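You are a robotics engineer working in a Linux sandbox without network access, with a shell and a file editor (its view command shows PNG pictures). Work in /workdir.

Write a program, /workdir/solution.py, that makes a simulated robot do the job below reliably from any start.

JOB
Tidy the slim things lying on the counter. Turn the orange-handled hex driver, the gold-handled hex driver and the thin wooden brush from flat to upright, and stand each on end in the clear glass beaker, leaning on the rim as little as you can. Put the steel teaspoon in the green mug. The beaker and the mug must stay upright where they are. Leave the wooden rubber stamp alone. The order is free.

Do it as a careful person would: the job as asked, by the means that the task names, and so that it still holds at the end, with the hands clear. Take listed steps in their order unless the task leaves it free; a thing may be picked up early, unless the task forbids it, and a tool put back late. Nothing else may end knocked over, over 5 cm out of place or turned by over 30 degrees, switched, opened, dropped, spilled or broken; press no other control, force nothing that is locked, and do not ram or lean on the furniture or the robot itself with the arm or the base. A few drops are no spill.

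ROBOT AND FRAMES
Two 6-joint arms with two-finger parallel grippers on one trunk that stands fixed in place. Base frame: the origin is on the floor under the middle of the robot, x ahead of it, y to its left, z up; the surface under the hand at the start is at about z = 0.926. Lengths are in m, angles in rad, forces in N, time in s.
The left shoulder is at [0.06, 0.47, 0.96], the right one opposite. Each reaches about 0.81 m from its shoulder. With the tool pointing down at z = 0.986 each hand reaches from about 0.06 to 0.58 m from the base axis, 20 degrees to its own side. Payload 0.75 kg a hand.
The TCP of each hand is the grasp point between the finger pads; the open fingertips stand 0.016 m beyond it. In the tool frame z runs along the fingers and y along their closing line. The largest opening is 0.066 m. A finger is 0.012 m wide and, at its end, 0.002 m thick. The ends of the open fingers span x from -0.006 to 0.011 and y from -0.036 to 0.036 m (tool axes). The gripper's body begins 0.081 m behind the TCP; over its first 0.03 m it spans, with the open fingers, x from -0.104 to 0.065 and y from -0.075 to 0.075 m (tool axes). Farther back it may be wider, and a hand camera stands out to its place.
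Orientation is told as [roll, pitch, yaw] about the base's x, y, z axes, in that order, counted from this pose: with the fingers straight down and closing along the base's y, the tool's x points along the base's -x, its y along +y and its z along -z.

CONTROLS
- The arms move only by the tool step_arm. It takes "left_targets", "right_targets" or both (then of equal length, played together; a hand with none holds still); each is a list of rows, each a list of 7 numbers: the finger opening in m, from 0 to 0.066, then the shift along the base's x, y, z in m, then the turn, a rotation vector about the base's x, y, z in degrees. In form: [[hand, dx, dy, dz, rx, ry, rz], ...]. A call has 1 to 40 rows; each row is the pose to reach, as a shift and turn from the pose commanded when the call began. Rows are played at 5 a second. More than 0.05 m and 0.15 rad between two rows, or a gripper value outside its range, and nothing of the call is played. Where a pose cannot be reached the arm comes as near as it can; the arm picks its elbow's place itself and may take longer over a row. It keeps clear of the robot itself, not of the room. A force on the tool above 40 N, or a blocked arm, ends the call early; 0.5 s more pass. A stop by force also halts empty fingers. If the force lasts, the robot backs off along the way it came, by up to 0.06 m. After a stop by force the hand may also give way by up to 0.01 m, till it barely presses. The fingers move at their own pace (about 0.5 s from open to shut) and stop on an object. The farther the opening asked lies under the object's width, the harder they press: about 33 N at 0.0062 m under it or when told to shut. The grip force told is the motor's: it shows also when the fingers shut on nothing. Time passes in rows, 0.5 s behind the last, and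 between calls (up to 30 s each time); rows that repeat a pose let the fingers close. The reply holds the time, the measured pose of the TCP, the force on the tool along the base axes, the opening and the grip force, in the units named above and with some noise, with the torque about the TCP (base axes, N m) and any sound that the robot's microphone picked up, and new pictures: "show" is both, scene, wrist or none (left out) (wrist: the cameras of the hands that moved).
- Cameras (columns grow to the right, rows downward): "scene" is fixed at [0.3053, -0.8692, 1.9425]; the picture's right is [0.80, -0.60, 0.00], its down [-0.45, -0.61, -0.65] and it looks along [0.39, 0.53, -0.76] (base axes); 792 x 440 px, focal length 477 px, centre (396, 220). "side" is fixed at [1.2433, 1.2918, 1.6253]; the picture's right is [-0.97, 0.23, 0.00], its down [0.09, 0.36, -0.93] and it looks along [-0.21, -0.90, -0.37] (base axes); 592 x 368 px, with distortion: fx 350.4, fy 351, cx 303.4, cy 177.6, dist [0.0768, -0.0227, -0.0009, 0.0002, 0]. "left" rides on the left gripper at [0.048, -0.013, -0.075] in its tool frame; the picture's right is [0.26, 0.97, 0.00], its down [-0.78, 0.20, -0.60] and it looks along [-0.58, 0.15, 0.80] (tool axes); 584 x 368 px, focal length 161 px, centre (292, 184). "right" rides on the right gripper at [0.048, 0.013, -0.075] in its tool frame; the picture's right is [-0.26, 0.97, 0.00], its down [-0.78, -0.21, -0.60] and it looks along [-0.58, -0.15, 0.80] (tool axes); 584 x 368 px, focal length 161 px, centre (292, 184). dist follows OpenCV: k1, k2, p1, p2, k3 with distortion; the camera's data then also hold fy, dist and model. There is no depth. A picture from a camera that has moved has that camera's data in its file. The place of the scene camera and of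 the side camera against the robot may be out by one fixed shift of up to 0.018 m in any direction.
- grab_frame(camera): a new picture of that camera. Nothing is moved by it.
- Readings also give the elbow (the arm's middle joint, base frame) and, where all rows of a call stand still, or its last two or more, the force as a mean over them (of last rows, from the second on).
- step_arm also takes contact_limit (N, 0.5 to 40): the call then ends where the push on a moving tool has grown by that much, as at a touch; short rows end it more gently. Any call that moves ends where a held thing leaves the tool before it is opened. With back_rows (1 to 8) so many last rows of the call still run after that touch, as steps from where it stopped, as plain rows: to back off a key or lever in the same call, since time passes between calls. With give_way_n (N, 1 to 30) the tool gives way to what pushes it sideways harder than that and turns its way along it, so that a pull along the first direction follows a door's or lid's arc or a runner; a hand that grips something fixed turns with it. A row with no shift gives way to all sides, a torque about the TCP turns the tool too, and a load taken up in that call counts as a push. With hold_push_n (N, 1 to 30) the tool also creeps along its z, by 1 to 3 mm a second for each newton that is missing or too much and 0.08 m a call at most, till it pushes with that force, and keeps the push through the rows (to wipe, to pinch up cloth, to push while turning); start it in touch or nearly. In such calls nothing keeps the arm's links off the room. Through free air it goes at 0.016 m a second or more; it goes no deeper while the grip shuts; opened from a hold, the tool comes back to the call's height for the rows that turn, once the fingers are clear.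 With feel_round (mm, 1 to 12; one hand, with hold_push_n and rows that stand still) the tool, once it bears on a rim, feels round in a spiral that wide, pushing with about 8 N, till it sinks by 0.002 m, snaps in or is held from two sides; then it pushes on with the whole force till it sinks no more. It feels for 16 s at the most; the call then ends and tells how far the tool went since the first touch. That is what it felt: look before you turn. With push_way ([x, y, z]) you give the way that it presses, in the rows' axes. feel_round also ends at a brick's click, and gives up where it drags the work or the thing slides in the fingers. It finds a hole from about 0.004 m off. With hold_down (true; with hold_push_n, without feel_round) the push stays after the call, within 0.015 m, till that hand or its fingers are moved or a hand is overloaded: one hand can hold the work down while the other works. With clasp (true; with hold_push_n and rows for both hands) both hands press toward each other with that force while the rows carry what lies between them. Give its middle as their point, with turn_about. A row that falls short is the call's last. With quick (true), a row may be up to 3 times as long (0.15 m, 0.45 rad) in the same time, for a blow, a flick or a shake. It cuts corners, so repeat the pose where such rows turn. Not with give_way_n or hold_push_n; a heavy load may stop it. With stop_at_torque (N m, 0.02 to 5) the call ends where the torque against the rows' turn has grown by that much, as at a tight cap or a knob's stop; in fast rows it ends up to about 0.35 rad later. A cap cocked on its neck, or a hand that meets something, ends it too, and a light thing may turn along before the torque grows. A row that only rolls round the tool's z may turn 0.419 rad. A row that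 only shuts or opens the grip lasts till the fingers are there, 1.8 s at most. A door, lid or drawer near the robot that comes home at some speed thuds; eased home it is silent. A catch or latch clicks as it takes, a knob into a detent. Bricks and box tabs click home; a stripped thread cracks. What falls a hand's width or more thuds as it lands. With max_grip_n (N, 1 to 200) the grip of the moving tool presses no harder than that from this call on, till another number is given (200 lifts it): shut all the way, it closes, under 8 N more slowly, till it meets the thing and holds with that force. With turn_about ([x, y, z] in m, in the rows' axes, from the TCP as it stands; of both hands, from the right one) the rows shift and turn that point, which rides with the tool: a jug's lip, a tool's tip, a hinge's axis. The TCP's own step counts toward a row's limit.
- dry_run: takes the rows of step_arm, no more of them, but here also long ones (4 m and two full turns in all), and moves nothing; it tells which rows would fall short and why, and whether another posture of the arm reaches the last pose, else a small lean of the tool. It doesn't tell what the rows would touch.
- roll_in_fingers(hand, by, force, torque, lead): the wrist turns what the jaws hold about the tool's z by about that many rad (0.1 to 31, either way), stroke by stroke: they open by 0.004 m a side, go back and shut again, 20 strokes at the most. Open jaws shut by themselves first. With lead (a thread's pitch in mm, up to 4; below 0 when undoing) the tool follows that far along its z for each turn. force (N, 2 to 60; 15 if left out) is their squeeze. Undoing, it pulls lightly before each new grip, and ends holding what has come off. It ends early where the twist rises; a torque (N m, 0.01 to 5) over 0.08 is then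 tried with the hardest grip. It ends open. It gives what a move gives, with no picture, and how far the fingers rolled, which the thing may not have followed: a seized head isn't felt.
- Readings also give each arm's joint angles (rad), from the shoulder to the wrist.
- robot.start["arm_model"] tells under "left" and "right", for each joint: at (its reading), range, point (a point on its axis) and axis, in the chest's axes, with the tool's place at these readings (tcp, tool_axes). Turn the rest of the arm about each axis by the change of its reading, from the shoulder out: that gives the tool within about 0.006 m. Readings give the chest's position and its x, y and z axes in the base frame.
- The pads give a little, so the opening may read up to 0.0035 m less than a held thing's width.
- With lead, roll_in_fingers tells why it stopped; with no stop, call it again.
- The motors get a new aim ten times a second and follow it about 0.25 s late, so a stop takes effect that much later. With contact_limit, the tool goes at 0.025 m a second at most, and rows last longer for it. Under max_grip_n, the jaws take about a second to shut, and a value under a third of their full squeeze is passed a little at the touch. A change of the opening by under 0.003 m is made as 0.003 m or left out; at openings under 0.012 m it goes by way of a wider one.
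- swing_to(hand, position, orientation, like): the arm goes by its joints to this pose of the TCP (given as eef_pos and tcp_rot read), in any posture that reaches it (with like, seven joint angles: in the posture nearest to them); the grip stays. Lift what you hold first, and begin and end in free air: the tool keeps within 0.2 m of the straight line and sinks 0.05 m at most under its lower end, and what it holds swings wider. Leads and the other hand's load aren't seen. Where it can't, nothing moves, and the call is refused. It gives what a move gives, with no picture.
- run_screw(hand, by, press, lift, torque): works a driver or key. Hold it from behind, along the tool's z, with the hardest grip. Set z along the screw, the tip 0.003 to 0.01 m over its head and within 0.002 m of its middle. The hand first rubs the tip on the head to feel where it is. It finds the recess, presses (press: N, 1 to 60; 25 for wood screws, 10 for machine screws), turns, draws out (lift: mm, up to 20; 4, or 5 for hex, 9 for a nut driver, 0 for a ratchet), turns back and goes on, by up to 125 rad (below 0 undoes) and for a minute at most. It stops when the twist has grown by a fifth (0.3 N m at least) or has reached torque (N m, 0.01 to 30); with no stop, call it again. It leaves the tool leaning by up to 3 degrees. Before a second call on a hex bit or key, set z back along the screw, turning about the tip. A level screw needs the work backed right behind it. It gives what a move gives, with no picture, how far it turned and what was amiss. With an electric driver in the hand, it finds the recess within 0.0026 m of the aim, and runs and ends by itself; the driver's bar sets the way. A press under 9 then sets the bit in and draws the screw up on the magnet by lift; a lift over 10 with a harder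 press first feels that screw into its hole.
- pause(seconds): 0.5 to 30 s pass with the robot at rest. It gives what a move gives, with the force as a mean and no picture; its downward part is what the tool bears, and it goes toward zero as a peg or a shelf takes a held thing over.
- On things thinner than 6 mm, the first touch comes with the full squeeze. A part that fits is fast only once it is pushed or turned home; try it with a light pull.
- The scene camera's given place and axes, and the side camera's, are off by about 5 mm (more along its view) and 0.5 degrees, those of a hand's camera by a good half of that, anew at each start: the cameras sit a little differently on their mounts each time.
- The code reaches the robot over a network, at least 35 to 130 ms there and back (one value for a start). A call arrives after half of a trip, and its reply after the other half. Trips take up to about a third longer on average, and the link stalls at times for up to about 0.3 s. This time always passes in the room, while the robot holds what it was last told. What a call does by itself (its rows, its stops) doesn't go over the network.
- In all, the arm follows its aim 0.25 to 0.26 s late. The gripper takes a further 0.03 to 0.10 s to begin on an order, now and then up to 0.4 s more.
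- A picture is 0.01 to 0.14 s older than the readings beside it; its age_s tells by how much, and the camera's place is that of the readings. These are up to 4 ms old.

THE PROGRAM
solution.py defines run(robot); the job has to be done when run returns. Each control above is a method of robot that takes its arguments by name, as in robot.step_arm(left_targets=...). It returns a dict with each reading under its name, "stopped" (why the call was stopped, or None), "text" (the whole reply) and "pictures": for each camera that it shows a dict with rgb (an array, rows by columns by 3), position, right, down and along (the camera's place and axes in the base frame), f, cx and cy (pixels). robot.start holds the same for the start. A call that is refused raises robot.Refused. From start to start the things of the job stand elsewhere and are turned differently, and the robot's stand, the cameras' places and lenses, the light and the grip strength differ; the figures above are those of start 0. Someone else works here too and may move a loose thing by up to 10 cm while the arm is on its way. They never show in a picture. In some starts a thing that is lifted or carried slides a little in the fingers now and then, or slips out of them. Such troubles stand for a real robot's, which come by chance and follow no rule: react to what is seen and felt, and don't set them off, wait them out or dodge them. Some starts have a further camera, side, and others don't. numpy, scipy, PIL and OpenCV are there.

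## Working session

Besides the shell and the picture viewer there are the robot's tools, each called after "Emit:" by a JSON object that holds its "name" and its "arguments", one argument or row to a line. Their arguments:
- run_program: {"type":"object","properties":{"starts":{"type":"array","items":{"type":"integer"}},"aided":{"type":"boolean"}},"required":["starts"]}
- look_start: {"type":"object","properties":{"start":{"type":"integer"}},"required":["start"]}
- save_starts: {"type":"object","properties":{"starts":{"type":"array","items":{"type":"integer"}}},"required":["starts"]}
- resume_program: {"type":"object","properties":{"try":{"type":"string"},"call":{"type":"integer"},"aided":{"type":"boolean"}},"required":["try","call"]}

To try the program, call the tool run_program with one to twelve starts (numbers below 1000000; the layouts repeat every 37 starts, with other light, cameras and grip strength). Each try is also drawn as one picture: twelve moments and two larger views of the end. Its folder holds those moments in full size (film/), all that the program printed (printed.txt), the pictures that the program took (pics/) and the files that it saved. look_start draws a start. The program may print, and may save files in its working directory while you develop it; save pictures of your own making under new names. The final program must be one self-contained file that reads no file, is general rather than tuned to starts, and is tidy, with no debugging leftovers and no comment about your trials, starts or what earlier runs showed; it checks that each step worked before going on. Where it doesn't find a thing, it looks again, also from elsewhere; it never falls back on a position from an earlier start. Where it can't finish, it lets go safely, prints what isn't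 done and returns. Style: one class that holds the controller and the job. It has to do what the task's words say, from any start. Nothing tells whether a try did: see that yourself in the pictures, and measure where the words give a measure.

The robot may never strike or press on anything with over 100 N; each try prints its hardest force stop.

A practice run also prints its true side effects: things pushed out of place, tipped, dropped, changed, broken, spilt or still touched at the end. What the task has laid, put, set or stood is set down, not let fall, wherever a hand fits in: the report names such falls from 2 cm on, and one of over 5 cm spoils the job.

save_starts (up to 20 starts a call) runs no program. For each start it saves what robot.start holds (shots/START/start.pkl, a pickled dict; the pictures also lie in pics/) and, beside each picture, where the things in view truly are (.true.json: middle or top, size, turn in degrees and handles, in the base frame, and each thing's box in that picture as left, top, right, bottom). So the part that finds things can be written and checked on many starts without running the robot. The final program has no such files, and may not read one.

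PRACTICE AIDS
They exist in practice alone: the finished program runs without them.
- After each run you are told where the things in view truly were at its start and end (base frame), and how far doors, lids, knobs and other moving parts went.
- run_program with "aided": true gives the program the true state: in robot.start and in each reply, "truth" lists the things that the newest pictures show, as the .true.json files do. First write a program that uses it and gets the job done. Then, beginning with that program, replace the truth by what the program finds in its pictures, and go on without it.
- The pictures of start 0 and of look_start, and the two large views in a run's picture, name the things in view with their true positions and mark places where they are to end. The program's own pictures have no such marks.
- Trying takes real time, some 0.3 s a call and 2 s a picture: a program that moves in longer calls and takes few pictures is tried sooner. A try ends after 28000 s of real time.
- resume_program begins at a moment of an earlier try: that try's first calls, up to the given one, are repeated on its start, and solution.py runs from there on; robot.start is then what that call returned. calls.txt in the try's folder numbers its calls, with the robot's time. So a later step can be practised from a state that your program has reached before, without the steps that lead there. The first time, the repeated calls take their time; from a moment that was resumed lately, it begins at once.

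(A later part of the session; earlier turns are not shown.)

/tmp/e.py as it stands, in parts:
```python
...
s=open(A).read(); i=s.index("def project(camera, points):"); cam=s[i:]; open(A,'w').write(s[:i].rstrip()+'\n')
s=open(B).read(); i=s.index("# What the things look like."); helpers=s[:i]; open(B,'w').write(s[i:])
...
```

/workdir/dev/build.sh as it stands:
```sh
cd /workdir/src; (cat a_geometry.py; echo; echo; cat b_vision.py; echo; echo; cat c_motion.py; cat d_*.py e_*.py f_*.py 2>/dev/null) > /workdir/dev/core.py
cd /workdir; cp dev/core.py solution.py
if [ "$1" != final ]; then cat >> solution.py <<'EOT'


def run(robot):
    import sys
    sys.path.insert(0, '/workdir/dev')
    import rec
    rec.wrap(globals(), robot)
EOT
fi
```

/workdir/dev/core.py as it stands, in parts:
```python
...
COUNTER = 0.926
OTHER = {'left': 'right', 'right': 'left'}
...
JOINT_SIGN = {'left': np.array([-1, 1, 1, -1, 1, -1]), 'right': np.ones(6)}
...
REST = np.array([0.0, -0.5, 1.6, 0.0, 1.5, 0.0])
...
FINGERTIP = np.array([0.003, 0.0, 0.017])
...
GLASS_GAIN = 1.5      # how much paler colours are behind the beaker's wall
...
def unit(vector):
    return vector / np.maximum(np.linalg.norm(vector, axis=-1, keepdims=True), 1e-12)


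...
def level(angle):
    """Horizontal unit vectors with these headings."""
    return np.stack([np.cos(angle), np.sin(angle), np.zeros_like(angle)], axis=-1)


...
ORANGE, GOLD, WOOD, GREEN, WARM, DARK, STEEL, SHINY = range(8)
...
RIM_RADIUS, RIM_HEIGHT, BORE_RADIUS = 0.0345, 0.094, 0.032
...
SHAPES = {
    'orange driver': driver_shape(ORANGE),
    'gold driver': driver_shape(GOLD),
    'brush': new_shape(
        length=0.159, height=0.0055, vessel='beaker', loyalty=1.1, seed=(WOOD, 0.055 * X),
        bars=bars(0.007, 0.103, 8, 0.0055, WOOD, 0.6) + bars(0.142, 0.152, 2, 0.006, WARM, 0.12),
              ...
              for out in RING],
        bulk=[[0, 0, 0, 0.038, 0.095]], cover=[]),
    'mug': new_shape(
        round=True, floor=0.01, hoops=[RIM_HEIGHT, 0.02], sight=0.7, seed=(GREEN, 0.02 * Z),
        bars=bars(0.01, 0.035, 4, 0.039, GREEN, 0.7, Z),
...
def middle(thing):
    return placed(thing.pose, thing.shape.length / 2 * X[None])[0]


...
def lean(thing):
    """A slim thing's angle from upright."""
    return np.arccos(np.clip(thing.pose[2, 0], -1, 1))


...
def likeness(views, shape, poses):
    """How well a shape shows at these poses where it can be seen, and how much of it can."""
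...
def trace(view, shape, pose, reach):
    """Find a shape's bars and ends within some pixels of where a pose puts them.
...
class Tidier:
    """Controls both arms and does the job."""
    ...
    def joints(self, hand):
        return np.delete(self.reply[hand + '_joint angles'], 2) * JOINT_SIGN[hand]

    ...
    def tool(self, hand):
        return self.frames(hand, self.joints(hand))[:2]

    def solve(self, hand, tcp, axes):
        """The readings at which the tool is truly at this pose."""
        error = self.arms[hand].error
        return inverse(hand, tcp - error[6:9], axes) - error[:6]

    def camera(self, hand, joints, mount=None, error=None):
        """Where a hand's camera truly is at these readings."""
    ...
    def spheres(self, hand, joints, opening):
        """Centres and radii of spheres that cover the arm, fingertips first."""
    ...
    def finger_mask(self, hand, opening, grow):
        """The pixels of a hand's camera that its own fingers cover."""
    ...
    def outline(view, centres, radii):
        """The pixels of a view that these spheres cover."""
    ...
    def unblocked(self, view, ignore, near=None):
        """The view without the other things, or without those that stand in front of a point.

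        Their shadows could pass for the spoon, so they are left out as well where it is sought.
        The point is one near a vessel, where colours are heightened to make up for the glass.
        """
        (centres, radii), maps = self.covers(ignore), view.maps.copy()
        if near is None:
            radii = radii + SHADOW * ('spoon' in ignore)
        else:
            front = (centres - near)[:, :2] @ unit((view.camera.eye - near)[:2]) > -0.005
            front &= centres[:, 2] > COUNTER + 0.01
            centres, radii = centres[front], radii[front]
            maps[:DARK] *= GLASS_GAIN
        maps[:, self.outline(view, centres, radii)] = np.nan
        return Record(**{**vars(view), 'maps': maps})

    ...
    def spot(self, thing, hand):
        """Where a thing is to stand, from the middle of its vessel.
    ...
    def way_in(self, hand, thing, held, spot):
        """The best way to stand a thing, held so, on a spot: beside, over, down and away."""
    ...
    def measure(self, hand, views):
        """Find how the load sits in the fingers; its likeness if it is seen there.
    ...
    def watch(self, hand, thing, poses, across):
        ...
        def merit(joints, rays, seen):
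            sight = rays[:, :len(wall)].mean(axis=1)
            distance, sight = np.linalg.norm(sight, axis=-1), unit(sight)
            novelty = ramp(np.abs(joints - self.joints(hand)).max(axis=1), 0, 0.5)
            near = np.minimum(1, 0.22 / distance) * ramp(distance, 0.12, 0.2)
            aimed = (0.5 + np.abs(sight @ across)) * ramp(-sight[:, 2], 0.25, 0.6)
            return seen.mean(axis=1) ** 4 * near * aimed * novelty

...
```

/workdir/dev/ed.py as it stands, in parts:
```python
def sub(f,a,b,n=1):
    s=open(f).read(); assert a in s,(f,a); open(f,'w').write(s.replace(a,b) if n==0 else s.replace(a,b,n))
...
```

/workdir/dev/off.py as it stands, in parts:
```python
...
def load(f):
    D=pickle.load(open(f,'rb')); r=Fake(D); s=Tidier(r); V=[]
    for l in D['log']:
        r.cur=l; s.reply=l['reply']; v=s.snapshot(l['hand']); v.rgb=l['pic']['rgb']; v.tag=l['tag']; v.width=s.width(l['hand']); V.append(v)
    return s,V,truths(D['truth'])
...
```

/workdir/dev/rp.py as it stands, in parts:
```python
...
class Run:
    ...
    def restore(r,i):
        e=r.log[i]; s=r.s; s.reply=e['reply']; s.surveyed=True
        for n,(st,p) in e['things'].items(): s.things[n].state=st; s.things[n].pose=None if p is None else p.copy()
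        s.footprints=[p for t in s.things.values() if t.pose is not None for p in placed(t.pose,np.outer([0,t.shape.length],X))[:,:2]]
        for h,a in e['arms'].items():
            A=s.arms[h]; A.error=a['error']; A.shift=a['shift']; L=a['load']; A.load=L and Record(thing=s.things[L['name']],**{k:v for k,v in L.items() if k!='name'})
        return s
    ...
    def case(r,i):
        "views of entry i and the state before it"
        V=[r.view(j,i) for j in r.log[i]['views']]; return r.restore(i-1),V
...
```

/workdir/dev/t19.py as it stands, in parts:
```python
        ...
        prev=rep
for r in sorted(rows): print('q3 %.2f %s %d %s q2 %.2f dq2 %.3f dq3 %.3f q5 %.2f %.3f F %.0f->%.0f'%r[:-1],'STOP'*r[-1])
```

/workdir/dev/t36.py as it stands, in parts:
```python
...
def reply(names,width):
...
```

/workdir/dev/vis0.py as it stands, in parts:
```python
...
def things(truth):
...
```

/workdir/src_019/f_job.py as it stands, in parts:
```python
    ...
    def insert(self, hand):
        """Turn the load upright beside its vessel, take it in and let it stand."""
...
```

```bash
cd /workdir/dev && cat > t47.py <<'EOF'
"stats from logs only: held changes between consecutive measures, watcher alignment"
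from rp import *
rows=[]
for d in sorted(sum([glob.glob('/workdir/runs/%s*'%a) for a in sys.argv[1:]],[])):
    try: r=Run(d[14:])
    except Exception as e: continue
    last=None
    for i,e in enumerate(r.log):
        if e['kind']!='measure' or e['name']=='spoon': continue
        h=[h for h,a in e['arms'].items() if a['load']][0]; s=r.restore(i-1); before=s.arms[h].load.held; after=e['arms'][h]['load']['held']
        fresh=last is None or not np.allclose(before,last); last=after
        tcp,R=s.tool(h); pose=e['things'][e['name']][1]; eye=s.camera(OTHER[h],s.joints(OTHER[h])).eye
        sight=unit(pose[:3,3]+0.05*pose[:3,0]-eye); al=abs(unit(sight[:2])@unit(R[:2,1]))
        dp=np.degrees(np.arcsin(-after[2,0])-np.arcsin(-before[2,0])); dy=np.degrees(after[1,0]-before[1,0])
        g=lambda H:(np.linalg.inv(H)@np.r_[FINGERTIP,1])[:3]*1e3
        T=r.calls[e['call'] if 'call' in e else r.log[e['views'][0]]['call']][2].get('truth') or []
        T=[t for t in T if t['name']==('lacquer brush' if e['name']=='brush' else 'hex driver')]
        true=min(T,key=lambda t:np.linalg.norm(t['centre']-(pose[:3,3]+0.08*pose[:3,0])))['tilt'] if T else np.nan
        rows.append((d[14:],i,e['name'],fresh,(pose[2,3]-COUNTER)*1e3,al,np.degrees(np.arcsin(-sight[2])),dp,dy,g(after)-g(before),np.degrees(np.arccos(pose[2,0]))-abs(90-true)))
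for pre in sys.argv[1:]:
    Q=[x for x in rows if x[0].startswith(pre) and x[4]<20]
    print(pre,len(Q),'align pct',np.percentile([x[5] for x in Q],[5,10,25,50]).round(2),'steep',np.percentile([x[6] for x in Q],[10,50,90]).round(0))
for x in rows:
    if (not x[3] and (abs(x[7])>3 or abs(x[9][0])>3.5)) or abs(x[7])>7 or abs(x[10])>3: print(x[0],x[1],x[2][:6],'fresh'*x[3],'z%.0f al%.2f st%.0f dp%.1f dy%.1f'%x[4:9],x[9].round(1),'err %.1f'%x[10])
EOF
OMP_NUM_THREADS=1 python t47.py 023 024 025 026 027 030
```

```text
023 88 align pct [0.81 0.85 0.9  0.98] steep [33. 41. 44.]
024 96 align pct [0.63 0.65 0.85 0.95] steep [36. 43. 48.]
025 98 align pct [0.82 0.87 0.94 0.97] steep [38. 43. 49.]
026 101 align pct [0.73 0.77 0.89 0.96] steep [39. 42. 52.]
027 81 align pct [0.61 0.81 0.91 0.97] steep [35. 40. 47.]
030 82 align pct [0.07 0.69 0.88 0.95] steep [40. 44. 52.]
023_start64 132 brush  z13 al0.81 st33 dp-1.4 dy-0.8 [-7.   0.5 -0.3] err nan
023_start65 109 brush  z62 al0.98 st37 dp-0.2 dy0.2 [-5.  -0.1  0.9] err nan
023_start67 162 brush  z30 al0.99 st38 dp-1.2 dy-0.3 [-10.4  -1.9  -1.4] err nan
023_start67 166 brush  z8 al0.99 st41 dp-1.1 dy-0.1 [9.3 1.5 1.1] err nan
023_start68 57 orange  z16 al1.00 st38 dp14.4 dy0.9 [ 1.  -1.3 -6. ] err nan
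023_start68 61 orange  z23 al1.00 st37 dp-10.1 dy-0.4 [-2.8  0.4  0.2] err nan
023_start68 65 orange  z20 al1.00 st37 dp13.8 dy1.3 [-2.3 -1.6 -6.7] err nan
023_start68 120 gold d  z112 al0.96 st31 dp12.3 dy1.3 [-0.5 -1.2 -7.4] err nan
023_start68 129 gold d  z58 al0.96 st35 dp12.4 dy1.3 [ 0.6 -0.1 -3.6] err nan
023_start69 127 brush  z103 al0.77 st29 dp0.4 dy-0.2 [ 4.6 -0.7 -0.8] err nan
023_start70 97 gold d  z12 al1.00 st42 dp-0.7 dy0.2 [ 5.5  0.3 -0.2] err nan
023_start96 199 brush  z27 al0.96 st39 dp-0.6 dy-0.9 [-9.6  1.7 -0.4] err nan
023_start96 218 brush  z10 al0.96 st40 dp-0.2 dy-1.1 [ 8.   0.7 -1.2] err nan
024_start64 103 gold d  z6 al1.00 st44 dp6.0 dy-0.5 [-1.9  0.3  0.8] err nan
024_start73 77 gold d  z111 al0.99 st21 dp-3.4 dy0.3 [0.6 0.4 0.8] err nan
024_start74 39 orange  z60 al0.99 st36 dp-1.5 dy-0.3 [-5.   0.8 -3. ] err nan
024_start74 97 gold d  z17 al0.64 st42 dp3.1 dy-0.4 [ 0.  -0.5 -1.5] err nan
024_start76 46 orange  z56 al0.95 st31 dp0.3 dy-0.1 [ 3.5 -0.3 -0.2] err nan
024_start76 55 orange  z19 al0.95 st36 dp3.8 dy-0.9 [-3.4  0.4 -3.1] err nan
024_start76 64 orange  z-0 al0.95 st38 dp-0.8 dy0.1 [ 5.4 -0.   0.3] err nan
024_start76 139 brush  z11 al0.85 st48 dp4.3 dy-1.0 [ 3.1  0.5 -6.5] err nan
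024_start77 82 orange  z50 al0.85 st37 dp0.6 dy0.5 [3.9 0.4 0. ] err nan
024_start78 109 brush  z14 al1.00 st56 dp-0.3 dy-0.4 [3.7 0.3 0.6] err nan
025_start81 78 gold d  z19 al0.98 st44 dp3.2 dy0.3 [-1.2 -0.1 -1.4] err nan
025_start82 120 brush  z17 al0.99 st40 dp-2.6 dy-1.0 [-7.2 -0.5 -0.4] err nan
025_start82 129 brush  z17 al0.99 st40 dp-3.2 dy0.2 [ 0.8 -0.7  1. ] err nan
025_start84 71 gold d  z106 al0.99 st21 dp0.1 dy0.1 [ 3.8 -0.1  0.2] err nan
025_start87 73 orange  z10 al0.95 st49 dp-4.1 dy-1.0 [-2.6  1.  -2.7] err nan
025_start87 174 brush  z16 al0.97 st44 dp0.2 dy-1.7 [-7.5 -0.4 -1.9] err nan
025_start89 98 gold d  z60 al0.96 st33 dp-8.6 dy-0.0 [-1.4  0.7 -3.3] err nan
025_start91 130 brush  z63 al0.97 st35 dp-0.7 dy-0.0 [-6.2 -0.5  0. ] err nan
025_start91 134 brush  z13 al0.97 st41 dp0.2 dy-0.2 [ 4.   0.5 -0.1] err nan
026_start100 43 orange  z53 al0.99 st40 dp-0.3 dy1.0 [ 3.8 -0.7  0.3] err 1.2
026_start105 117 gold d  z54 al0.63 st21 dp5.7 dy1.9 [ 1.5 -0.  -5.3] err 5.1
026_start105 122 gold d  z56 al0.62 st21 dp-0.5 dy-0.1 [-0.  -0.  -0.2] err -5.3
026_start105 127 gold d  z17 al0.62 st25 dp-0.0 dy-0.3 [-0.5 -0.8  0.3] err -4.5
026_start105 132 gold d  z9 al0.62 st26 dp0.1 dy0.2 [1.2 0.3 0.5] err -3.1
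026_start105 174 brush  z109 al0.75 st25 dp3.0 dy0.1 [-0.2  0.2  1.9] err 3.2
026_start110 77 gold d  z78 al0.99 st30 dp0.2 dy1.1 [-4.  -0.6 -0.1] err 1.3
027_start113 134 brush  z47 al0.89 st56 dp0.4 dy0.5 [ 6.9 -1.1 -0.4] err nan
027_start114 71 gold d  z104 al0.81 st20 dp-0.5 dy-0.0 [ 3.9 -1.3 -0.1] err nan
027_start142 90 gold d  z19 al1.00 st34 dp10.8 dy0.9 [ 1.1  0.  -5.1] err nan
027_start142 112 brush  z104 al0.93 st28 dp5.9 dy-0.3 [ 2.4 -0.4  3.5] err nan
027_start179 118 brush  z9 al0.98 st32 dp-1.3 dy0.5 [-4.9 -0.8  1.9] err nan
027_start94 78 gold d  z69 al0.79 st37 dp-1.3 dy0.1 [ 3.8 -0.2  1.1] err nan
027_start98 53 orange  z11 al1.00 st40 dp-0.1 dy0.1 [5.5 0.8 0.1] err nan
030_start135 112 brush fresh z106 al1.00 st28 dp11.2 dy-0.2 [-1.  -0.1  1.1] err 0.4
030_start137 55 orange  z47 al0.97 st35 dp-1.0 dy2.7 [ 8.7 -2.9  0.3] err 1.0
030_start137 125 gold d fresh z106 al0.06 st28 dp4.5 dy0.4 [ 0.7 -1.1 -0.6] err -3.1
030_start137 149 gold d  z12 al0.06 st50 dp-17.6 dy-1.9 [-1.2  0.6  7.4] err 16.4
030_start137 153 gold d  z19 al0.05 st52 dp0.6 dy0.1 [-2.   0.5  3.8] err -17.9
030_start137 157 gold d  z17 al0.04 st52 dp0.2 dy0.8 [-1.2 -0.5  2.3] err -16.3
030_start137 161 gold d  z7 al0.01 st53 dp-0.2 dy0.6 [ 0.9 -0.5 -1.4] err -17.1
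```

```bash
cd /workdir/dev && cat > t48.py <<'EOF'
"replay the watcher's choice in come_beside"
from rp import *
import inspect as I, textwrap, core
src=textwrap.dedent(I.getsource(core.Tidier.watch))
def var(*subs):
    t=src
    for a,b in subs: assert a in t,a; t=t.replace(a,b)
    ns=dict(vars(core)); exec(t,ns); return ns['watch']
FN=dict(now=var(),a1=var(('(0.5 + np.abs(sight @ across))','(0.1 + np.abs(sight @ across))')),a2=var(('(0.5 + np.abs(sight @ across))','(0.03 + (sight @ across)**2)')))
res={k:[] for k in FN}
for d in sorted(sum([glob.glob('/workdir/runs/%s*'%a) for a in sys.argv[1:]],[])):
    r=Run(d[14:]); last=None
    for i,e in enumerate(r.log):
        if e['kind']!='measure' or e['name']=='spoon': continue
        h=[h for h,a in e['arms'].items() if a['load']][0]; s=r.restore(i-1); before=s.arms[h].load.held; after=e['arms'][h]['load']['held']
        fresh=last is None or not np.allclose(before,last); last=after
        if not fresh: continue
        s=r.restore(i); L=s.arms[h].load; thing=L.thing; o=OTHER[h]
        s.reply=dict(s.reply); s.reply[o+'_joint angles']=np.insert(REST*JOINT_SIGN[o],2,0).tolist()
        way=s.way_in(h,thing,L.held,s.spot(thing,h)); joints=s.solve(h,way.tools[:,:3,3],way.tools[:,:3,:3]); s.arms[h].booked=list(joints[[1,3,2]])
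        line='%s %d %s'%(d[14:],i,e['name'][:5])
        for k,f in FN.items():
            got=[]; s.travel=lambda hand,j:got.append(j); s.random=np.random.default_rng(i)
            f(s,o,thing,way.tools[:3]@L.held,way.tools[2,:3,1]); cam=s.camera(o,got[0]); B=middle(s.things['beaker'])
            sight=B+0.09*Z-cam.eye; al=abs(unit(sight[:2])@unit(way.tools[2,:2,1]))
            pose=way.tools[2]@L.held
            v=Record(camera=cam,rgb=np.zeros((368,584,3)),maps=np.zeros((8,368,584),np.float16)); v.maps[:,s.finger_mask(o,0.066,4)|s.outline(v,*s.spheres(h,joints[2],0.003))]=np.nan
            seen=likeness([s.unblocked(v,[thing.name],B)],thing.shape,pose)[1]
            res[k].append((al,seen,np.linalg.norm(sight))); line+=' | %s al %.2f seen %.2f d %.2f'%(k,*res[k][-1])
        s.arms[h].booked=[]
        if min(res[k][-1][0] for k in FN)<0.7 or min(res[k][-1][1] for k in FN)<0.6: print(line,flush=True)
for k in FN: print(k,np.percentile(res[k],[0,5,10,50,90],axis=0).T.round(2).tolist())
EOF
time OMP_NUM_THREADS=1 python t48.py 030 027 025
```

```text
025_start82 59 gold  | now al 1.00 seen 0.43 d 0.39 | a1 al 0.99 seen 0.49 d 0.35 | a2 al 1.00 seen 0.43 d 0.41
025_start85 31 orang | now al 0.63 seen 0.69 d 0.24 | a1 al 0.94 seen 0.87 d 0.24 | a2 al 0.84 seen 0.80 d 0.33
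025_start87 99 gold  | now al 0.77 seen 0.80 d 0.46 | a1 al 0.73 seen 0.80 d 0.41 | a2 al 0.88 seen 0.49 d 0.34
025_start87 143 brush | now al 0.97 seen 0.59 d 0.38 | a1 al 0.97 seen 0.68 d 0.42 | a2 al 0.97 seen 0.50 d 0.33
025_start88 31 orang | now al 0.55 seen 0.76 d 0.31 | a1 al 0.58 seen 0.76 d 0.27 | a2 al 0.61 seen 0.80 d 0.26
027_start115 31 orang | now al 0.72 seen 0.87 d 0.23 | a1 al 0.56 seen 0.80 d 0.26 | a2 al 0.79 seen 0.87 d 0.30
027_start99 62 gold  | now al 1.00 seen 0.43 d 0.26 | a1 al 0.95 seen 0.76 d 0.41 | a2 al 0.92 seen 0.87 d 0.32
030_start133 73 gold  | now al 0.88 seen 0.87 d 0.38 | a1 al 0.91 seen 0.87 d 0.36 | a2 al 0.99 seen 0.43 d 0.31
030_start135 39 orang | now al 0.66 seen 0.87 d 0.25 | a1 al 0.64 seen 0.80 d 0.27 | a2 al 0.67 seen 0.80 d 0.28
030_start137 125 gold  | now al 0.75 seen 0.17 d 0.27 | a1 al 0.86 seen 0.36 d 0.23 | a2 al 0.91 seen 0.53 d 0.24
030_start137 178 gold  | now al 0.09 seen 0.69 d 0.27 | a1 al 0.88 seen 0.19 d 0.36 | a2 al 0.80 seen 0.15 d 0.28
now [[0.09, 0.75, 0.8, 0.96, 1.0], [0.17, 0.69, 0.76, 0.87, 0.95], [0.23, 0.25, 0.26, 0.33, 0.42]]
a1 [[0.56, 0.79, 0.86, 0.97, 1.0], [0.19, 0.73, 0.8, 0.87, 0.95], [0.23, 0.24, 0.26, 0.34, 0.42]]
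a2 [[0.61, 0.83, 0.88, 0.98, 1.0], [0.15, 0.65, 0.8, 0.87, 0.95], [0.22, 0.26, 0.27, 0.34, 0.42]]
real	2m25.356s
user	2m13.617s
sys	0m9.861s
```

```bash
cd /workdir && cp dev/core.py dev/core_030.py && cat dev/ed.py && PYTHONPATH=dev python - <<'EOF'
from ed import *
sub(B,"""        bulk=[[0, 0, 0, 0.038, 0.095]], cover=[]),""","""        bulk=[[0, 0, 0, 0.038, 0.095]],
        cover=[[*(RIM_RADIUS * out + RIM_HEIGHT * Z), 0.0025]
               for out in level(np.linspace(0, 2 * np.pi, 60, endpoint=False))]),""")
EOF
sh dev/build.sh; cd dev; cat > t42.py <<'EOF'
"replay measure chains with variants"
from rp import *
import core
R=[]
COVER=SHAPES['beaker'].cover.copy()
VAR=dict(old=COVER[:0],rim=COVER,thin=COVER*[1,1,1,0.7])
for d in sorted(sum([glob.glob('/workdir/runs/%s*'%a) for a in sys.argv[2:]],[])):
    r=Run(d[14:]); held={}; last=None; chain=0; previous=-99
    for i,e in enumerate(r.log):
        if e['kind']!='measure' or e['name']=='spoon': continue
        h=[h for h,a in e['arms'].items() if a['load']][0]; s,V=r.case(i); L=s.arms[h].load
        if not hasattr(L,'pinch'): L.pinch=Record(along=0.122)
        fresh=last is None or last[0]!=e['name'] or not np.allclose(L.held,last[1]); last=(e['name'],e['arms'][h]['load']['held'])
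        if fresh: held={k:L.held.copy() for k in VAR}; chain+=1
        row=dict(run=d[14:],i=i,name=e['name'],chain=(d[14:],chain),z=e['things'][e['name']][1][2,3]-COUNTER)
        T=[t for v in V for t in (v.truth or []) if t['name']==('lacquer brush' if e['name']=='brush' else 'hex driver')]
        for k in VAR:
            SHAPES['beaker'].cover=VAR[k]
            L.held=held[k].copy(); s.random=np.random.default_rng(0); like=s.measure(h,V); held[k]=L.held.copy()
            v=s.unblocked(V[0],[e['name']],L.thing.pose[:3,3]); m=trace(v,L.thing.shape,L.thing.pose,2.5)
            true=min(T,key=lambda t:np.linalg.norm(t['centre']-middle(L.thing)))['tilt'] if T else np.nan
            row[k]=(like,((m[:,0]>0.005)&(m[:,0]<0.08)).sum(),np.degrees(np.arcsin(-L.held[2,0])),*(L.held[:3,3]*1e3),np.degrees(lean(L.thing))-abs(90-true),likeness([v],L.thing.shape,L.thing.pose)[0])
        R.append(row)
pickle.dump(R,open(sys.argv[1],'wb'))
EOF
export OMP_NUM_THREADS=1; (timeout 560 python t42.py /tmp/m1.pkl 030 023_start6 &  timeout 560 python t42.py /tmp/m2.pkl 026 027_start1 ; wait); python t43.py /tmp/m1.pkl /tmp/m2.pkl
```

```text
def sub(f,a,b,n=1):
    s=open(f).read(); assert a in s,(f,a); open(f,'w').write(s.replace(a,b) if n==0 else s.replace(a,b,n))
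def cut(f,a,b,new):
    s=open(f).read(); i=s.index(a); j=s.index(b,i) if b else len(s); open(f,'w').write(s[:i]+new+s[j:])
A,B,C,D,E,F=['/workdir/src/'+x for x in('a_geometry.py','b_vision.py','c_motion.py','d_look.py','e_plan.py','f_job.py')]
orange driver over
   old    n 106 marks 6.9 few 1 like 0.92 zero 0 wl10 0.78| dpitch med 0.20 p90 0.67 max 2.1| dfoot med 1.3 p90 2.7 max 5.7 | true lean err mean 0.54 max 2.3
   rim    n 106 marks 6.9 few 1 like 0.92 zero 0 wl10 0.78| dpitch med 0.20 p90 0.67 max 2.1| dfoot med 1.3 p90 2.7 max 5.7 | true lean err mean 0.54 max 2.3
   thin   n 106 marks 6.9 few 1 like 0.92 zero 0 wl10 0.78| dpitch med 0.20 p90 0.67 max 2.1| dfoot med 1.3 p90 2.7 max 5.7 | true lean err mean 0.54 max 2.3
orange driver mid
   old    n 97 marks 6.9 few 0 like 0.89 zero 0 wl10 0.72| dpitch med 0.13 p90 0.48 max 1.1| dfoot med 1.0 p90 2.5 max 12.9 | true lean err mean 0.45 max 1.4
   rim    n 97 marks 6.0 few 0 like 0.88 zero 0 wl10 0.68| dpitch med 0.14 p90 0.34 max 1.3| dfoot med 1.0 p90 2.2 max 4.0 | true lean err mean 0.55 max 3.2
   thin   n 97 marks 6.2 few 0 like 0.89 zero 0 wl10 0.70| dpitch med 0.13 p90 0.34 max 1.7| dfoot med 1.0 p90 2.3 max 4.0 | true lean err mean 0.55 max 3.2
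orange driver low
   old    n 104 marks 6.5 few 0 like 0.81 zero 0 wl10 0.57| dpitch med 0.15 p90 0.63 max 1.6| dfoot med 1.2 p90 2.4 max 3.8 | true lean err mean 0.44 max 1.0
   rim    n 104 marks 4.5 few 6 like 0.81 zero 0 wl10 0.53| dpitch med 0.18 p90 0.61 max 1.6| dfoot med 1.2 p90 2.5 max 4.0 | true lean err mean 0.51 max 2.4
   thin   n 104 marks 4.7 few 5 like 0.81 zero 0 wl10 0.53| dpitch med 0.19 p90 0.65 max 1.6| dfoot med 1.2 p90 2.5 max 3.9 | true lean err mean 0.53 max 2.5
gold driver over
   old    n 100 marks 6.6 few 0 like 0.93 zero 0 wl10 0.81| dpitch med 0.31 p90 0.71 max 1.9| dfoot med 1.4 p90 2.8 max 5.1 | true lean err mean 0.49 max 3.1
   rim    n 100 marks 6.6 few 0 like 0.93 zero 0 wl10 0.81| dpitch med 0.31 p90 0.71 max 1.9| dfoot med 1.4 p90 2.8 max 5.1 | true lean err mean 0.49 max 3.1
   thin   n 100 marks 6.6 few 0 like 0.93 zero 0 wl10 0.81| dpitch med 0.31 p90 0.71 max 1.9| dfoot med 1.4 p90 2.8 max 5.1 | true lean err mean 0.49 max 3.1
gold driver mid
   old    n 95 marks 5.2 few 23 like 0.89 zero 0 wl10 0.68| dpitch med 0.27 p90 0.97 max 3.0| dfoot med 1.5 p90 3.1 max 7.5 | true lean err mean 0.56 max 1.7
   rim    n 95 marks 4.5 few 24 like 0.88 zero 0 wl10 0.67| dpitch med 0.27 p90 0.85 max 2.6| dfoot med 1.4 p90 3.0 max 7.3 | true lean err mean 0.61 max 2.2
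   thin   n 95 marks 4.6 few 24 like 0.88 zero 0 wl10 0.66| dpitch med 0.29 p90 0.85 max 2.6| dfoot med 1.4 p90 3.0 max 7.3 | true lean err mean 0.61 max 2.3
gold driver low
   old    n 110 marks 4.5 few 31 like 0.85 zero 0 wl10 0.65| dpitch med 0.20 p90 0.64 max 18.5| dfoot med 1.4 p90 2.6 max 28.8 | true lean err mean 1.09 max 17.3
   rim    n 110 marks 3.4 few 33 like 0.83 zero 0 wl10 0.59| dpitch med 0.16 p90 0.64 max 26.0| dfoot med 1.3 p90 2.4 max 46.0 | true lean err mean 1.41 max 24.4
   thin   n 110 marks 3.6 few 32 like 0.84 zero 0 wl10 0.59| dpitch med 0.17 p90 0.64 max 22.1| dfoot med 1.4 p90 2.5 max 41.4 | true lean err mean 1.09 max 20.5
brush over
   old    n 96 marks 5.9 few 1 like 0.95 zero 0 wl10 0.94| dpitch med 0.18 p90 0.71 max 6.7| dfoot med 1.6 p90 3.2 max 17.4 | true lean err mean 0.49 max 3.5
   rim    n 96 marks 5.9 few 1 like 0.95 zero 0 wl10 0.94| dpitch med 0.19 p90 0.55 max 6.7| dfoot med 1.6 p90 3.2 max 17.4 | true lean err mean 0.48 max 3.4
   thin   n 96 marks 5.9 few 1 like 0.95 zero 0 wl10 0.94| dpitch med 0.19 p90 0.55 max 6.7| dfoot med 1.6 p90 3.2 max 17.4 | true lean err mean 0.48 max 3.4
brush mid
   old    n 80 marks 5.8 few 0 like 0.94 zero 0 wl10 0.90| dpitch med 0.15 p90 0.54 max 1.3| dfoot med 1.4 p90 2.5 max 5.6 | true lean err mean 0.50 max 1.7
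   rim    n 80 marks 4.7 few 2 like 0.94 zero 0 wl10 0.89| dpitch med 0.19 p90 0.47 max 1.2| dfoot med 1.2 p90 2.2 max 6.2 | true lean err mean 0.50 max 1.4
   thin   n 80 marks 4.9 few 1 like 0.94 zero 0 wl10 0.88| dpitch med 0.19 p90 0.41 max 1.0| dfoot med 1.3 p90 2.3 max 6.2 | true lean err mean 0.50 max 1.4
brush low
   old    n 96 marks 4.6 few 27 like 0.87 zero 1 wl10 0.77| dpitch med 0.22 p90 0.94 max 2.0| dfoot med 1.6 p90 3.6 max 7.0 | true lean err mean 0.54 max 1.2
   rim    n 96 marks 3.2 few 33 like 0.85 zero 0 wl10 0.74| dpitch med 0.23 p90 0.91 max 2.0| dfoot med 1.6 p90 3.3 max 7.2 | true lean err mean 0.54 max 1.7
   thin   n 96 marks 3.4 few 30 like 0.85 zero 0 wl10 0.75| dpitch med 0.22 p90 1.01 max 2.0| dfoot med 1.6 p90 3.4 max 7.2 | true lean err mean 0.51 max 1.3
030_start135 59 orange driver z 16 [5.  8.4 8.5] [0.76, 0.79, 0.79] [-0.4, 2.0, 2.2]
030_start135 63 orange driver z 2 [4.9 8.4 8.6] [0.7, 0.71, 0.71] [-0.8, 2.4, 2.5]
030_start137 149 gold driver z 12 [17.7 10.6 14.5] [0.87, 0.75, 0.74] [17.3, 24.4, 20.5]
030_start137 153 gold driver z 19 [ 6.4 10.5  4.7] [0.89, 0.64, 0.9] [-7.1, -11.3, -5.5]
030_start137 157 gold driver z 17 [ 6.4 10.5  4.7] [0.87, 0.75, 0.7] [-3.7, -7.9, -2.1]
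030_start137 161 gold driver z 7 [ 5.4 10.5  4.7] [0.85, 0.58, 0.82] [-4.6, -9.7, -3.9]
```

```bash
cd /workdir && cp src_030/b_vision.py src/b_vision.py && sh dev/build.sh; cd dev; cat > t42.py <<'EOF'
"replay measure chains with variants"
from rp import *
import core, inspect as I, textwrap
R=[]
src=textwrap.dedent(I.getsource(core.Tidier.unblocked))
def var(gain,clip,k):
    t=src.replace("maps[:DARK] *= GLASS_GAIN","maps[:WARM] = [heighten(m) for m in maps[:WARM]]; maps[WARM] *= 1.5")
    def heighten(m):
        f=np.nan_to_num(m).astype(np.float32)
        if k: f=cv2.morphologyEx(f,cv2.MORPH_CLOSE,cv2.getStructuringElement(cv2.MORPH_ELLIPSE,(k,k)) if k>3 else np.ones((3,3),np.uint8))
        return np.minimum(f*gain,clip)+0*m
    ns=dict(vars(core),heighten=heighten); exec(t,ns); return ns['unblocked']
VAR=dict(old=var(1.5,9,0),clip=var(1.5,1,0),c5=var(1.5,1,5),g2c5=var(2.2,1,5))
for d in sorted(sum([glob.glob('/workdir/runs/%s*'%a) for a in sys.argv[2:]],[])):
    r=Run(d[14:]); held={}; last=None; chain=0; previous=-99
    for i,e in enumerate(r.log):
        if e['kind']!='measure' or e['name']=='spoon': continue
        h=[h for h,a in e['arms'].items() if a['load']][0]; s,V=r.case(i); L=s.arms[h].load
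        if not hasattr(L,'pinch'): L.pinch=Record(along=0.122)
        fresh=last is None or last[0]!=e['name'] or not np.allclose(L.held,last[1]); last=(e['name'],e['arms'][h]['load']['held'])
        if fresh: held={k:L.held.copy() for k in VAR}; chain+=1
        row=dict(run=d[14:],i=i,name=e['name'],chain=(d[14:],chain),z=e['things'][e['name']][1][2,3]-COUNTER)
        T=[t for v in V for t in (v.truth or []) if t['name']==('lacquer brush' if e['name']=='brush' else 'hex driver')]
        for k in VAR:
            s.unblocked=VAR[k].__get__(s)
            L.held=held[k].copy(); s.random=np.random.default_rng(0); like=s.measure(h,V); held[k]=L.held.copy()
            v=s.unblocked(V[0],[e['name']],L.thing.pose[:3,3]); m=trace(v,L.thing.shape,L.thing.pose,2.5)
            true=min(T,key=lambda t:np.linalg.norm(t['centre']-middle(L.thing)))['tilt'] if T else np.nan
            row[k]=(like,((m[:,0]>0.005)&(m[:,0]<0.08)).sum(),np.degrees(np.arcsin(-L.held[2,0])),*(L.held[:3,3]*1e3),np.degrees(lean(L.thing))-abs(90-true),likeness([v],L.thing.shape,L.thing.pose)[0])
        R.append(row)
pickle.dump(R,open(sys.argv[1],'wb'))
EOF
export OMP_NUM_THREADS=1; (python t42.py /tmp/m1.pkl 030 023_start6 &  python t42.py /tmp/m2.pkl 026 027_start1 ; wait); python t43.py /tmp/m1.pkl /tmp/m2.pkl
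```

```text
orange driver over
   old    n 106 marks 6.9 few 1 like 0.92 zero 0 wl10 0.78| dpitch med 0.20 p90 0.67 max 2.1| dfoot med 1.3 p90 2.7 max 5.7 | true lean err mean 0.54 max 2.3
   clip   n 106 marks 6.9 few 1 like 0.92 zero 0 wl10 0.78| dpitch med 0.20 p90 0.57 max 1.9| dfoot med 1.3 p90 2.5 max 5.4 | true lean err mean 0.50 max 2.2
   c5     n 106 marks 6.9 few 1 like 0.92 zero 0 wl10 0.78| dpitch med 0.22 p90 0.50 max 2.0| dfoot med 1.3 p90 2.6 max 5.6 | true lean err mean 0.51 max 2.2
   g2c5   n 106 marks 6.9 few 1 like 0.92 zero 0 wl10 0.79| dpitch med 0.23 p90 0.55 max 1.8| dfoot med 1.3 p90 2.7 max 5.3 | true lean err mean 0.51 max 2.1
orange driver mid
   old    n 97 marks 6.9 few 0 like 0.89 zero 0 wl10 0.72| dpitch med 0.13 p90 0.48 max 1.1| dfoot med 1.0 p90 2.5 max 12.9 | true lean err mean 0.45 max 1.4
   clip   n 97 marks 6.9 few 0 like 0.89 zero 0 wl10 0.72| dpitch med 0.14 p90 0.46 max 1.2| dfoot med 1.0 p90 2.3 max 5.9 | true lean err mean 0.49 max 2.7
   c5     n 97 marks 7.0 few 0 like 0.89 zero 0 wl10 0.72| dpitch med 0.13 p90 0.45 max 2.4| dfoot med 1.0 p90 2.3 max 5.0 | true lean err mean 0.52 max 3.2
   g2c5   n 97 marks 7.0 few 0 like 0.90 zero 0 wl10 0.74| dpitch med 0.13 p90 0.43 max 2.2| dfoot med 1.0 p90 2.2 max 4.7 | true lean err mean 0.56 max 3.3
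orange driver low
   old    n 104 marks 6.5 few 0 like 0.81 zero 0 wl10 0.57| dpitch med 0.15 p90 0.63 max 1.6| dfoot med 1.2 p90 2.4 max 3.8 | true lean err mean 0.44 max 1.0
   clip   n 104 marks 6.5 few 0 like 0.81 zero 0 wl10 0.57| dpitch med 0.15 p90 0.64 max 1.6| dfoot med 1.3 p90 2.2 max 3.9 | true lean err mean 0.45 max 0.9
   c5     n 104 marks 6.7 few 0 like 0.82 zero 0 wl10 0.59| dpitch med 0.15 p90 0.66 max 1.6| dfoot med 1.3 p90 2.2 max 3.9 | true lean err mean 0.47 max 1.2
   g2c5   n 104 marks 6.9 few 0 like 0.86 zero 0 wl10 0.68| dpitch med 0.14 p90 0.57 max 1.5| dfoot med 1.3 p90 2.2 max 3.8 | true lean err mean 0.46 max 1.1
gold driver over
   old    n 100 marks 6.6 few 0 like 0.93 zero 0 wl10 0.81| dpitch med 0.31 p90 0.71 max 1.9| dfoot med 1.4 p90 2.8 max 5.1 | true lean err mean 0.49 max 3.1
   clip   n 100 marks 6.6 few 0 like 0.92 zero 0 wl10 0.79| dpitch med 0.34 p90 0.80 max 1.9| dfoot med 1.5 p90 2.8 max 4.3 | true lean err mean 0.50 max 2.1
   c5     n 100 marks 6.6 few 0 like 0.92 zero 0 wl10 0.79| dpitch med 0.30 p90 0.79 max 1.9| dfoot med 1.4 p90 2.7 max 4.2 | true lean err mean 0.50 max 2.2
   g2c5   n 100 marks 6.6 few 0 like 0.92 zero 0 wl10 0.80| dpitch med 0.25 p90 0.79 max 2.2| dfoot med 1.4 p90 3.2 max 4.8 | true lean err mean 0.57 max 2.4
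gold driver mid
   old    n 95 marks 5.2 few 23 like 0.89 zero 0 wl10 0.68| dpitch med 0.27 p90 0.97 max 3.0| dfoot med 1.5 p90 3.1 max 7.5 | true lean err mean 0.56 max 1.7
   clip   n 95 marks 5.1 few 22 like 0.87 zero 0 wl10 0.70| dpitch med 0.26 p90 1.09 max 2.8| dfoot med 1.5 p90 3.2 max 7.2 | true lean err mean 0.53 max 2.1
   c5     n 95 marks 5.2 few 20 like 0.87 zero 1 wl10 0.69| dpitch med 0.22 p90 1.02 max 2.6| dfoot med 1.4 p90 2.8 max 7.1 | true lean err mean 0.52 max 2.0
   g2c5   n 95 marks 5.3 few 18 like 0.88 zero 0 wl10 0.71| dpitch med 0.25 p90 0.89 max 2.8| dfoot med 1.6 p90 3.1 max 7.3 | true lean err mean 0.56 max 2.3
gold driver low
   old    n 110 marks 4.5 few 31 like 0.85 zero 0 wl10 0.65| dpitch med 0.20 p90 0.64 max 18.5| dfoot med 1.4 p90 2.6 max 28.8 | true lean err mean 1.09 max 17.3
   clip   n 110 marks 4.5 few 31 like 0.84 zero 0 wl10 0.61| dpitch med 0.19 p90 0.58 max 19.3| dfoot med 1.5 p90 2.6 max 29.5 | true lean err mean 1.59 max 18.3
   c5     n 110 marks 4.6 few 31 like 0.85 zero 0 wl10 0.64| dpitch med 0.21 p90 0.56 max 19.1| dfoot med 1.3 p90 2.5 max 28.4 | true lean err mean 1.59 max 18.1
   g2c5   n 110 marks 4.9 few 29 like 0.85 zero 0 wl10 0.65| dpitch med 0.21 p90 0.67 max 1.2| dfoot med 1.5 p90 2.7 max 5.1 | true lean err mean 0.56 max 1.8
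brush over
   old    n 96 marks 5.9 few 1 like 0.95 zero 0 wl10 0.94| dpitch med 0.18 p90 0.71 max 6.7| dfoot med 1.6 p90 3.2 max 17.4 | true lean err mean 0.49 max 3.5
   clip   n 96 marks 5.9 few 1 like 0.95 zero 0 wl10 0.89| dpitch med 0.16 p90 0.61 max 6.6| dfoot med 1.5 p90 3.6 max 17.3 | true lean err mean 0.47 max 2.2
   c5     n 96 marks 5.8 few 1 like 0.94 zero 0 wl10 0.88| dpitch med 0.17 p90 0.61 max 6.3| dfoot med 1.5 p90 3.6 max 17.0 | true lean err mean 0.48 max 2.7
   g2c5   n 96 marks 5.8 few 2 like 0.93 zero 0 wl10 0.85| dpitch med 0.20 p90 0.60 max 6.5| dfoot med 1.7 p90 3.6 max 17.5 | true lean err mean 0.47 max 1.6
brush mid
   old    n 80 marks 5.8 few 0 like 0.94 zero 0 wl10 0.90| dpitch med 0.15 p90 0.54 max 1.3| dfoot med 1.4 p90 2.5 max 5.6 | true lean err mean 0.50 max 1.7
   clip   n 80 marks 5.8 few 0 like 0.94 zero 0 wl10 0.89| dpitch med 0.15 p90 0.50 max 1.5| dfoot med 1.4 p90 2.4 max 4.8 | true lean err mean 0.53 max 1.5
   c5     n 80 marks 5.6 few 2 like 0.92 zero 0 wl10 0.84| dpitch med 0.19 p90 0.55 max 1.8| dfoot med 1.4 p90 2.5 max 4.7 | true lean err mean 0.53 max 1.6
   g2c5   n 80 marks 5.5 few 2 like 0.91 zero 1 wl10 0.80| dpitch med 0.17 p90 0.47 max 5.6| dfoot med 1.4 p90 3.0 max 15.6 | true lean err mean 0.70 max 5.1
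brush low
   old    n 96 marks 4.6 few 27 like 0.87 zero 1 wl10 0.77| dpitch med 0.22 p90 0.94 max 2.0| dfoot med 1.6 p90 3.6 max 7.0 | true lean err mean 0.54 max 1.2
   clip   n 96 marks 4.5 few 27 like 0.85 zero 1 wl10 0.75| dpitch med 0.25 p90 0.98 max 2.1| dfoot med 1.6 p90 3.4 max 6.8 | true lean err mean 0.53 max 1.6
   c5     n 96 marks 4.4 few 30 like 0.84 zero 1 wl10 0.71| dpitch med 0.25 p90 1.05 max 2.3| dfoot med 1.6 p90 3.4 max 6.6 | true lean err mean 0.55 max 1.7
   g2c5   n 96 marks 4.5 few 26 like 0.82 zero 3 wl10 0.72| dpitch med 0.26 p90 1.09 max 2.6| dfoot med 1.6 p90 3.5 max 8.7 | true lean err mean 0.55 max 1.7
030_start137 149 gold driver z 12 [17.7 17.6 17.8 36. ] [0.87, 0.87, 0.87, 0.74] [17.3, 17.4, 17.2, -0.3]
030_start137 153 gold driver z 19 [ 6.4 18.  18.3 36.9] [0.89, 0.61, 0.61, 0.7] [-7.1, -18.3, -18.1, -0.2]
030_start137 157 gold driver z 17 [ 6.4 18.2 18.6 37.3] [0.87, 0.65, 0.65, 0.7] [-3.7, -15.3, -15.8, 0.8]
030_start137 161 gold driver z 7 [ 5.4 18.  18.4 37. ] [0.85, 0.76, 0.77, 0.87] [-4.6, -16.9, -17.3, 0.3]
026_start105 189 brush z 75 [ 0.6  0.3 -0.1  5.9] [0.66, 0.63, 0.42, 0.77] [-0.6, -0.7, -0.5, 4.7]
026_start105 194 brush z 52 [1.9 1.7 1.7 5.9] [0.73, 0.63, 0.47, 0.65] [1.1, 0.9, 0.9, 5.1]
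027_start142 121 brush z 53 [ 7.2  7.4  7.7 10.4] [0.88, 0.86, 0.62, 0.59] [nan, nan, nan, nan]
```

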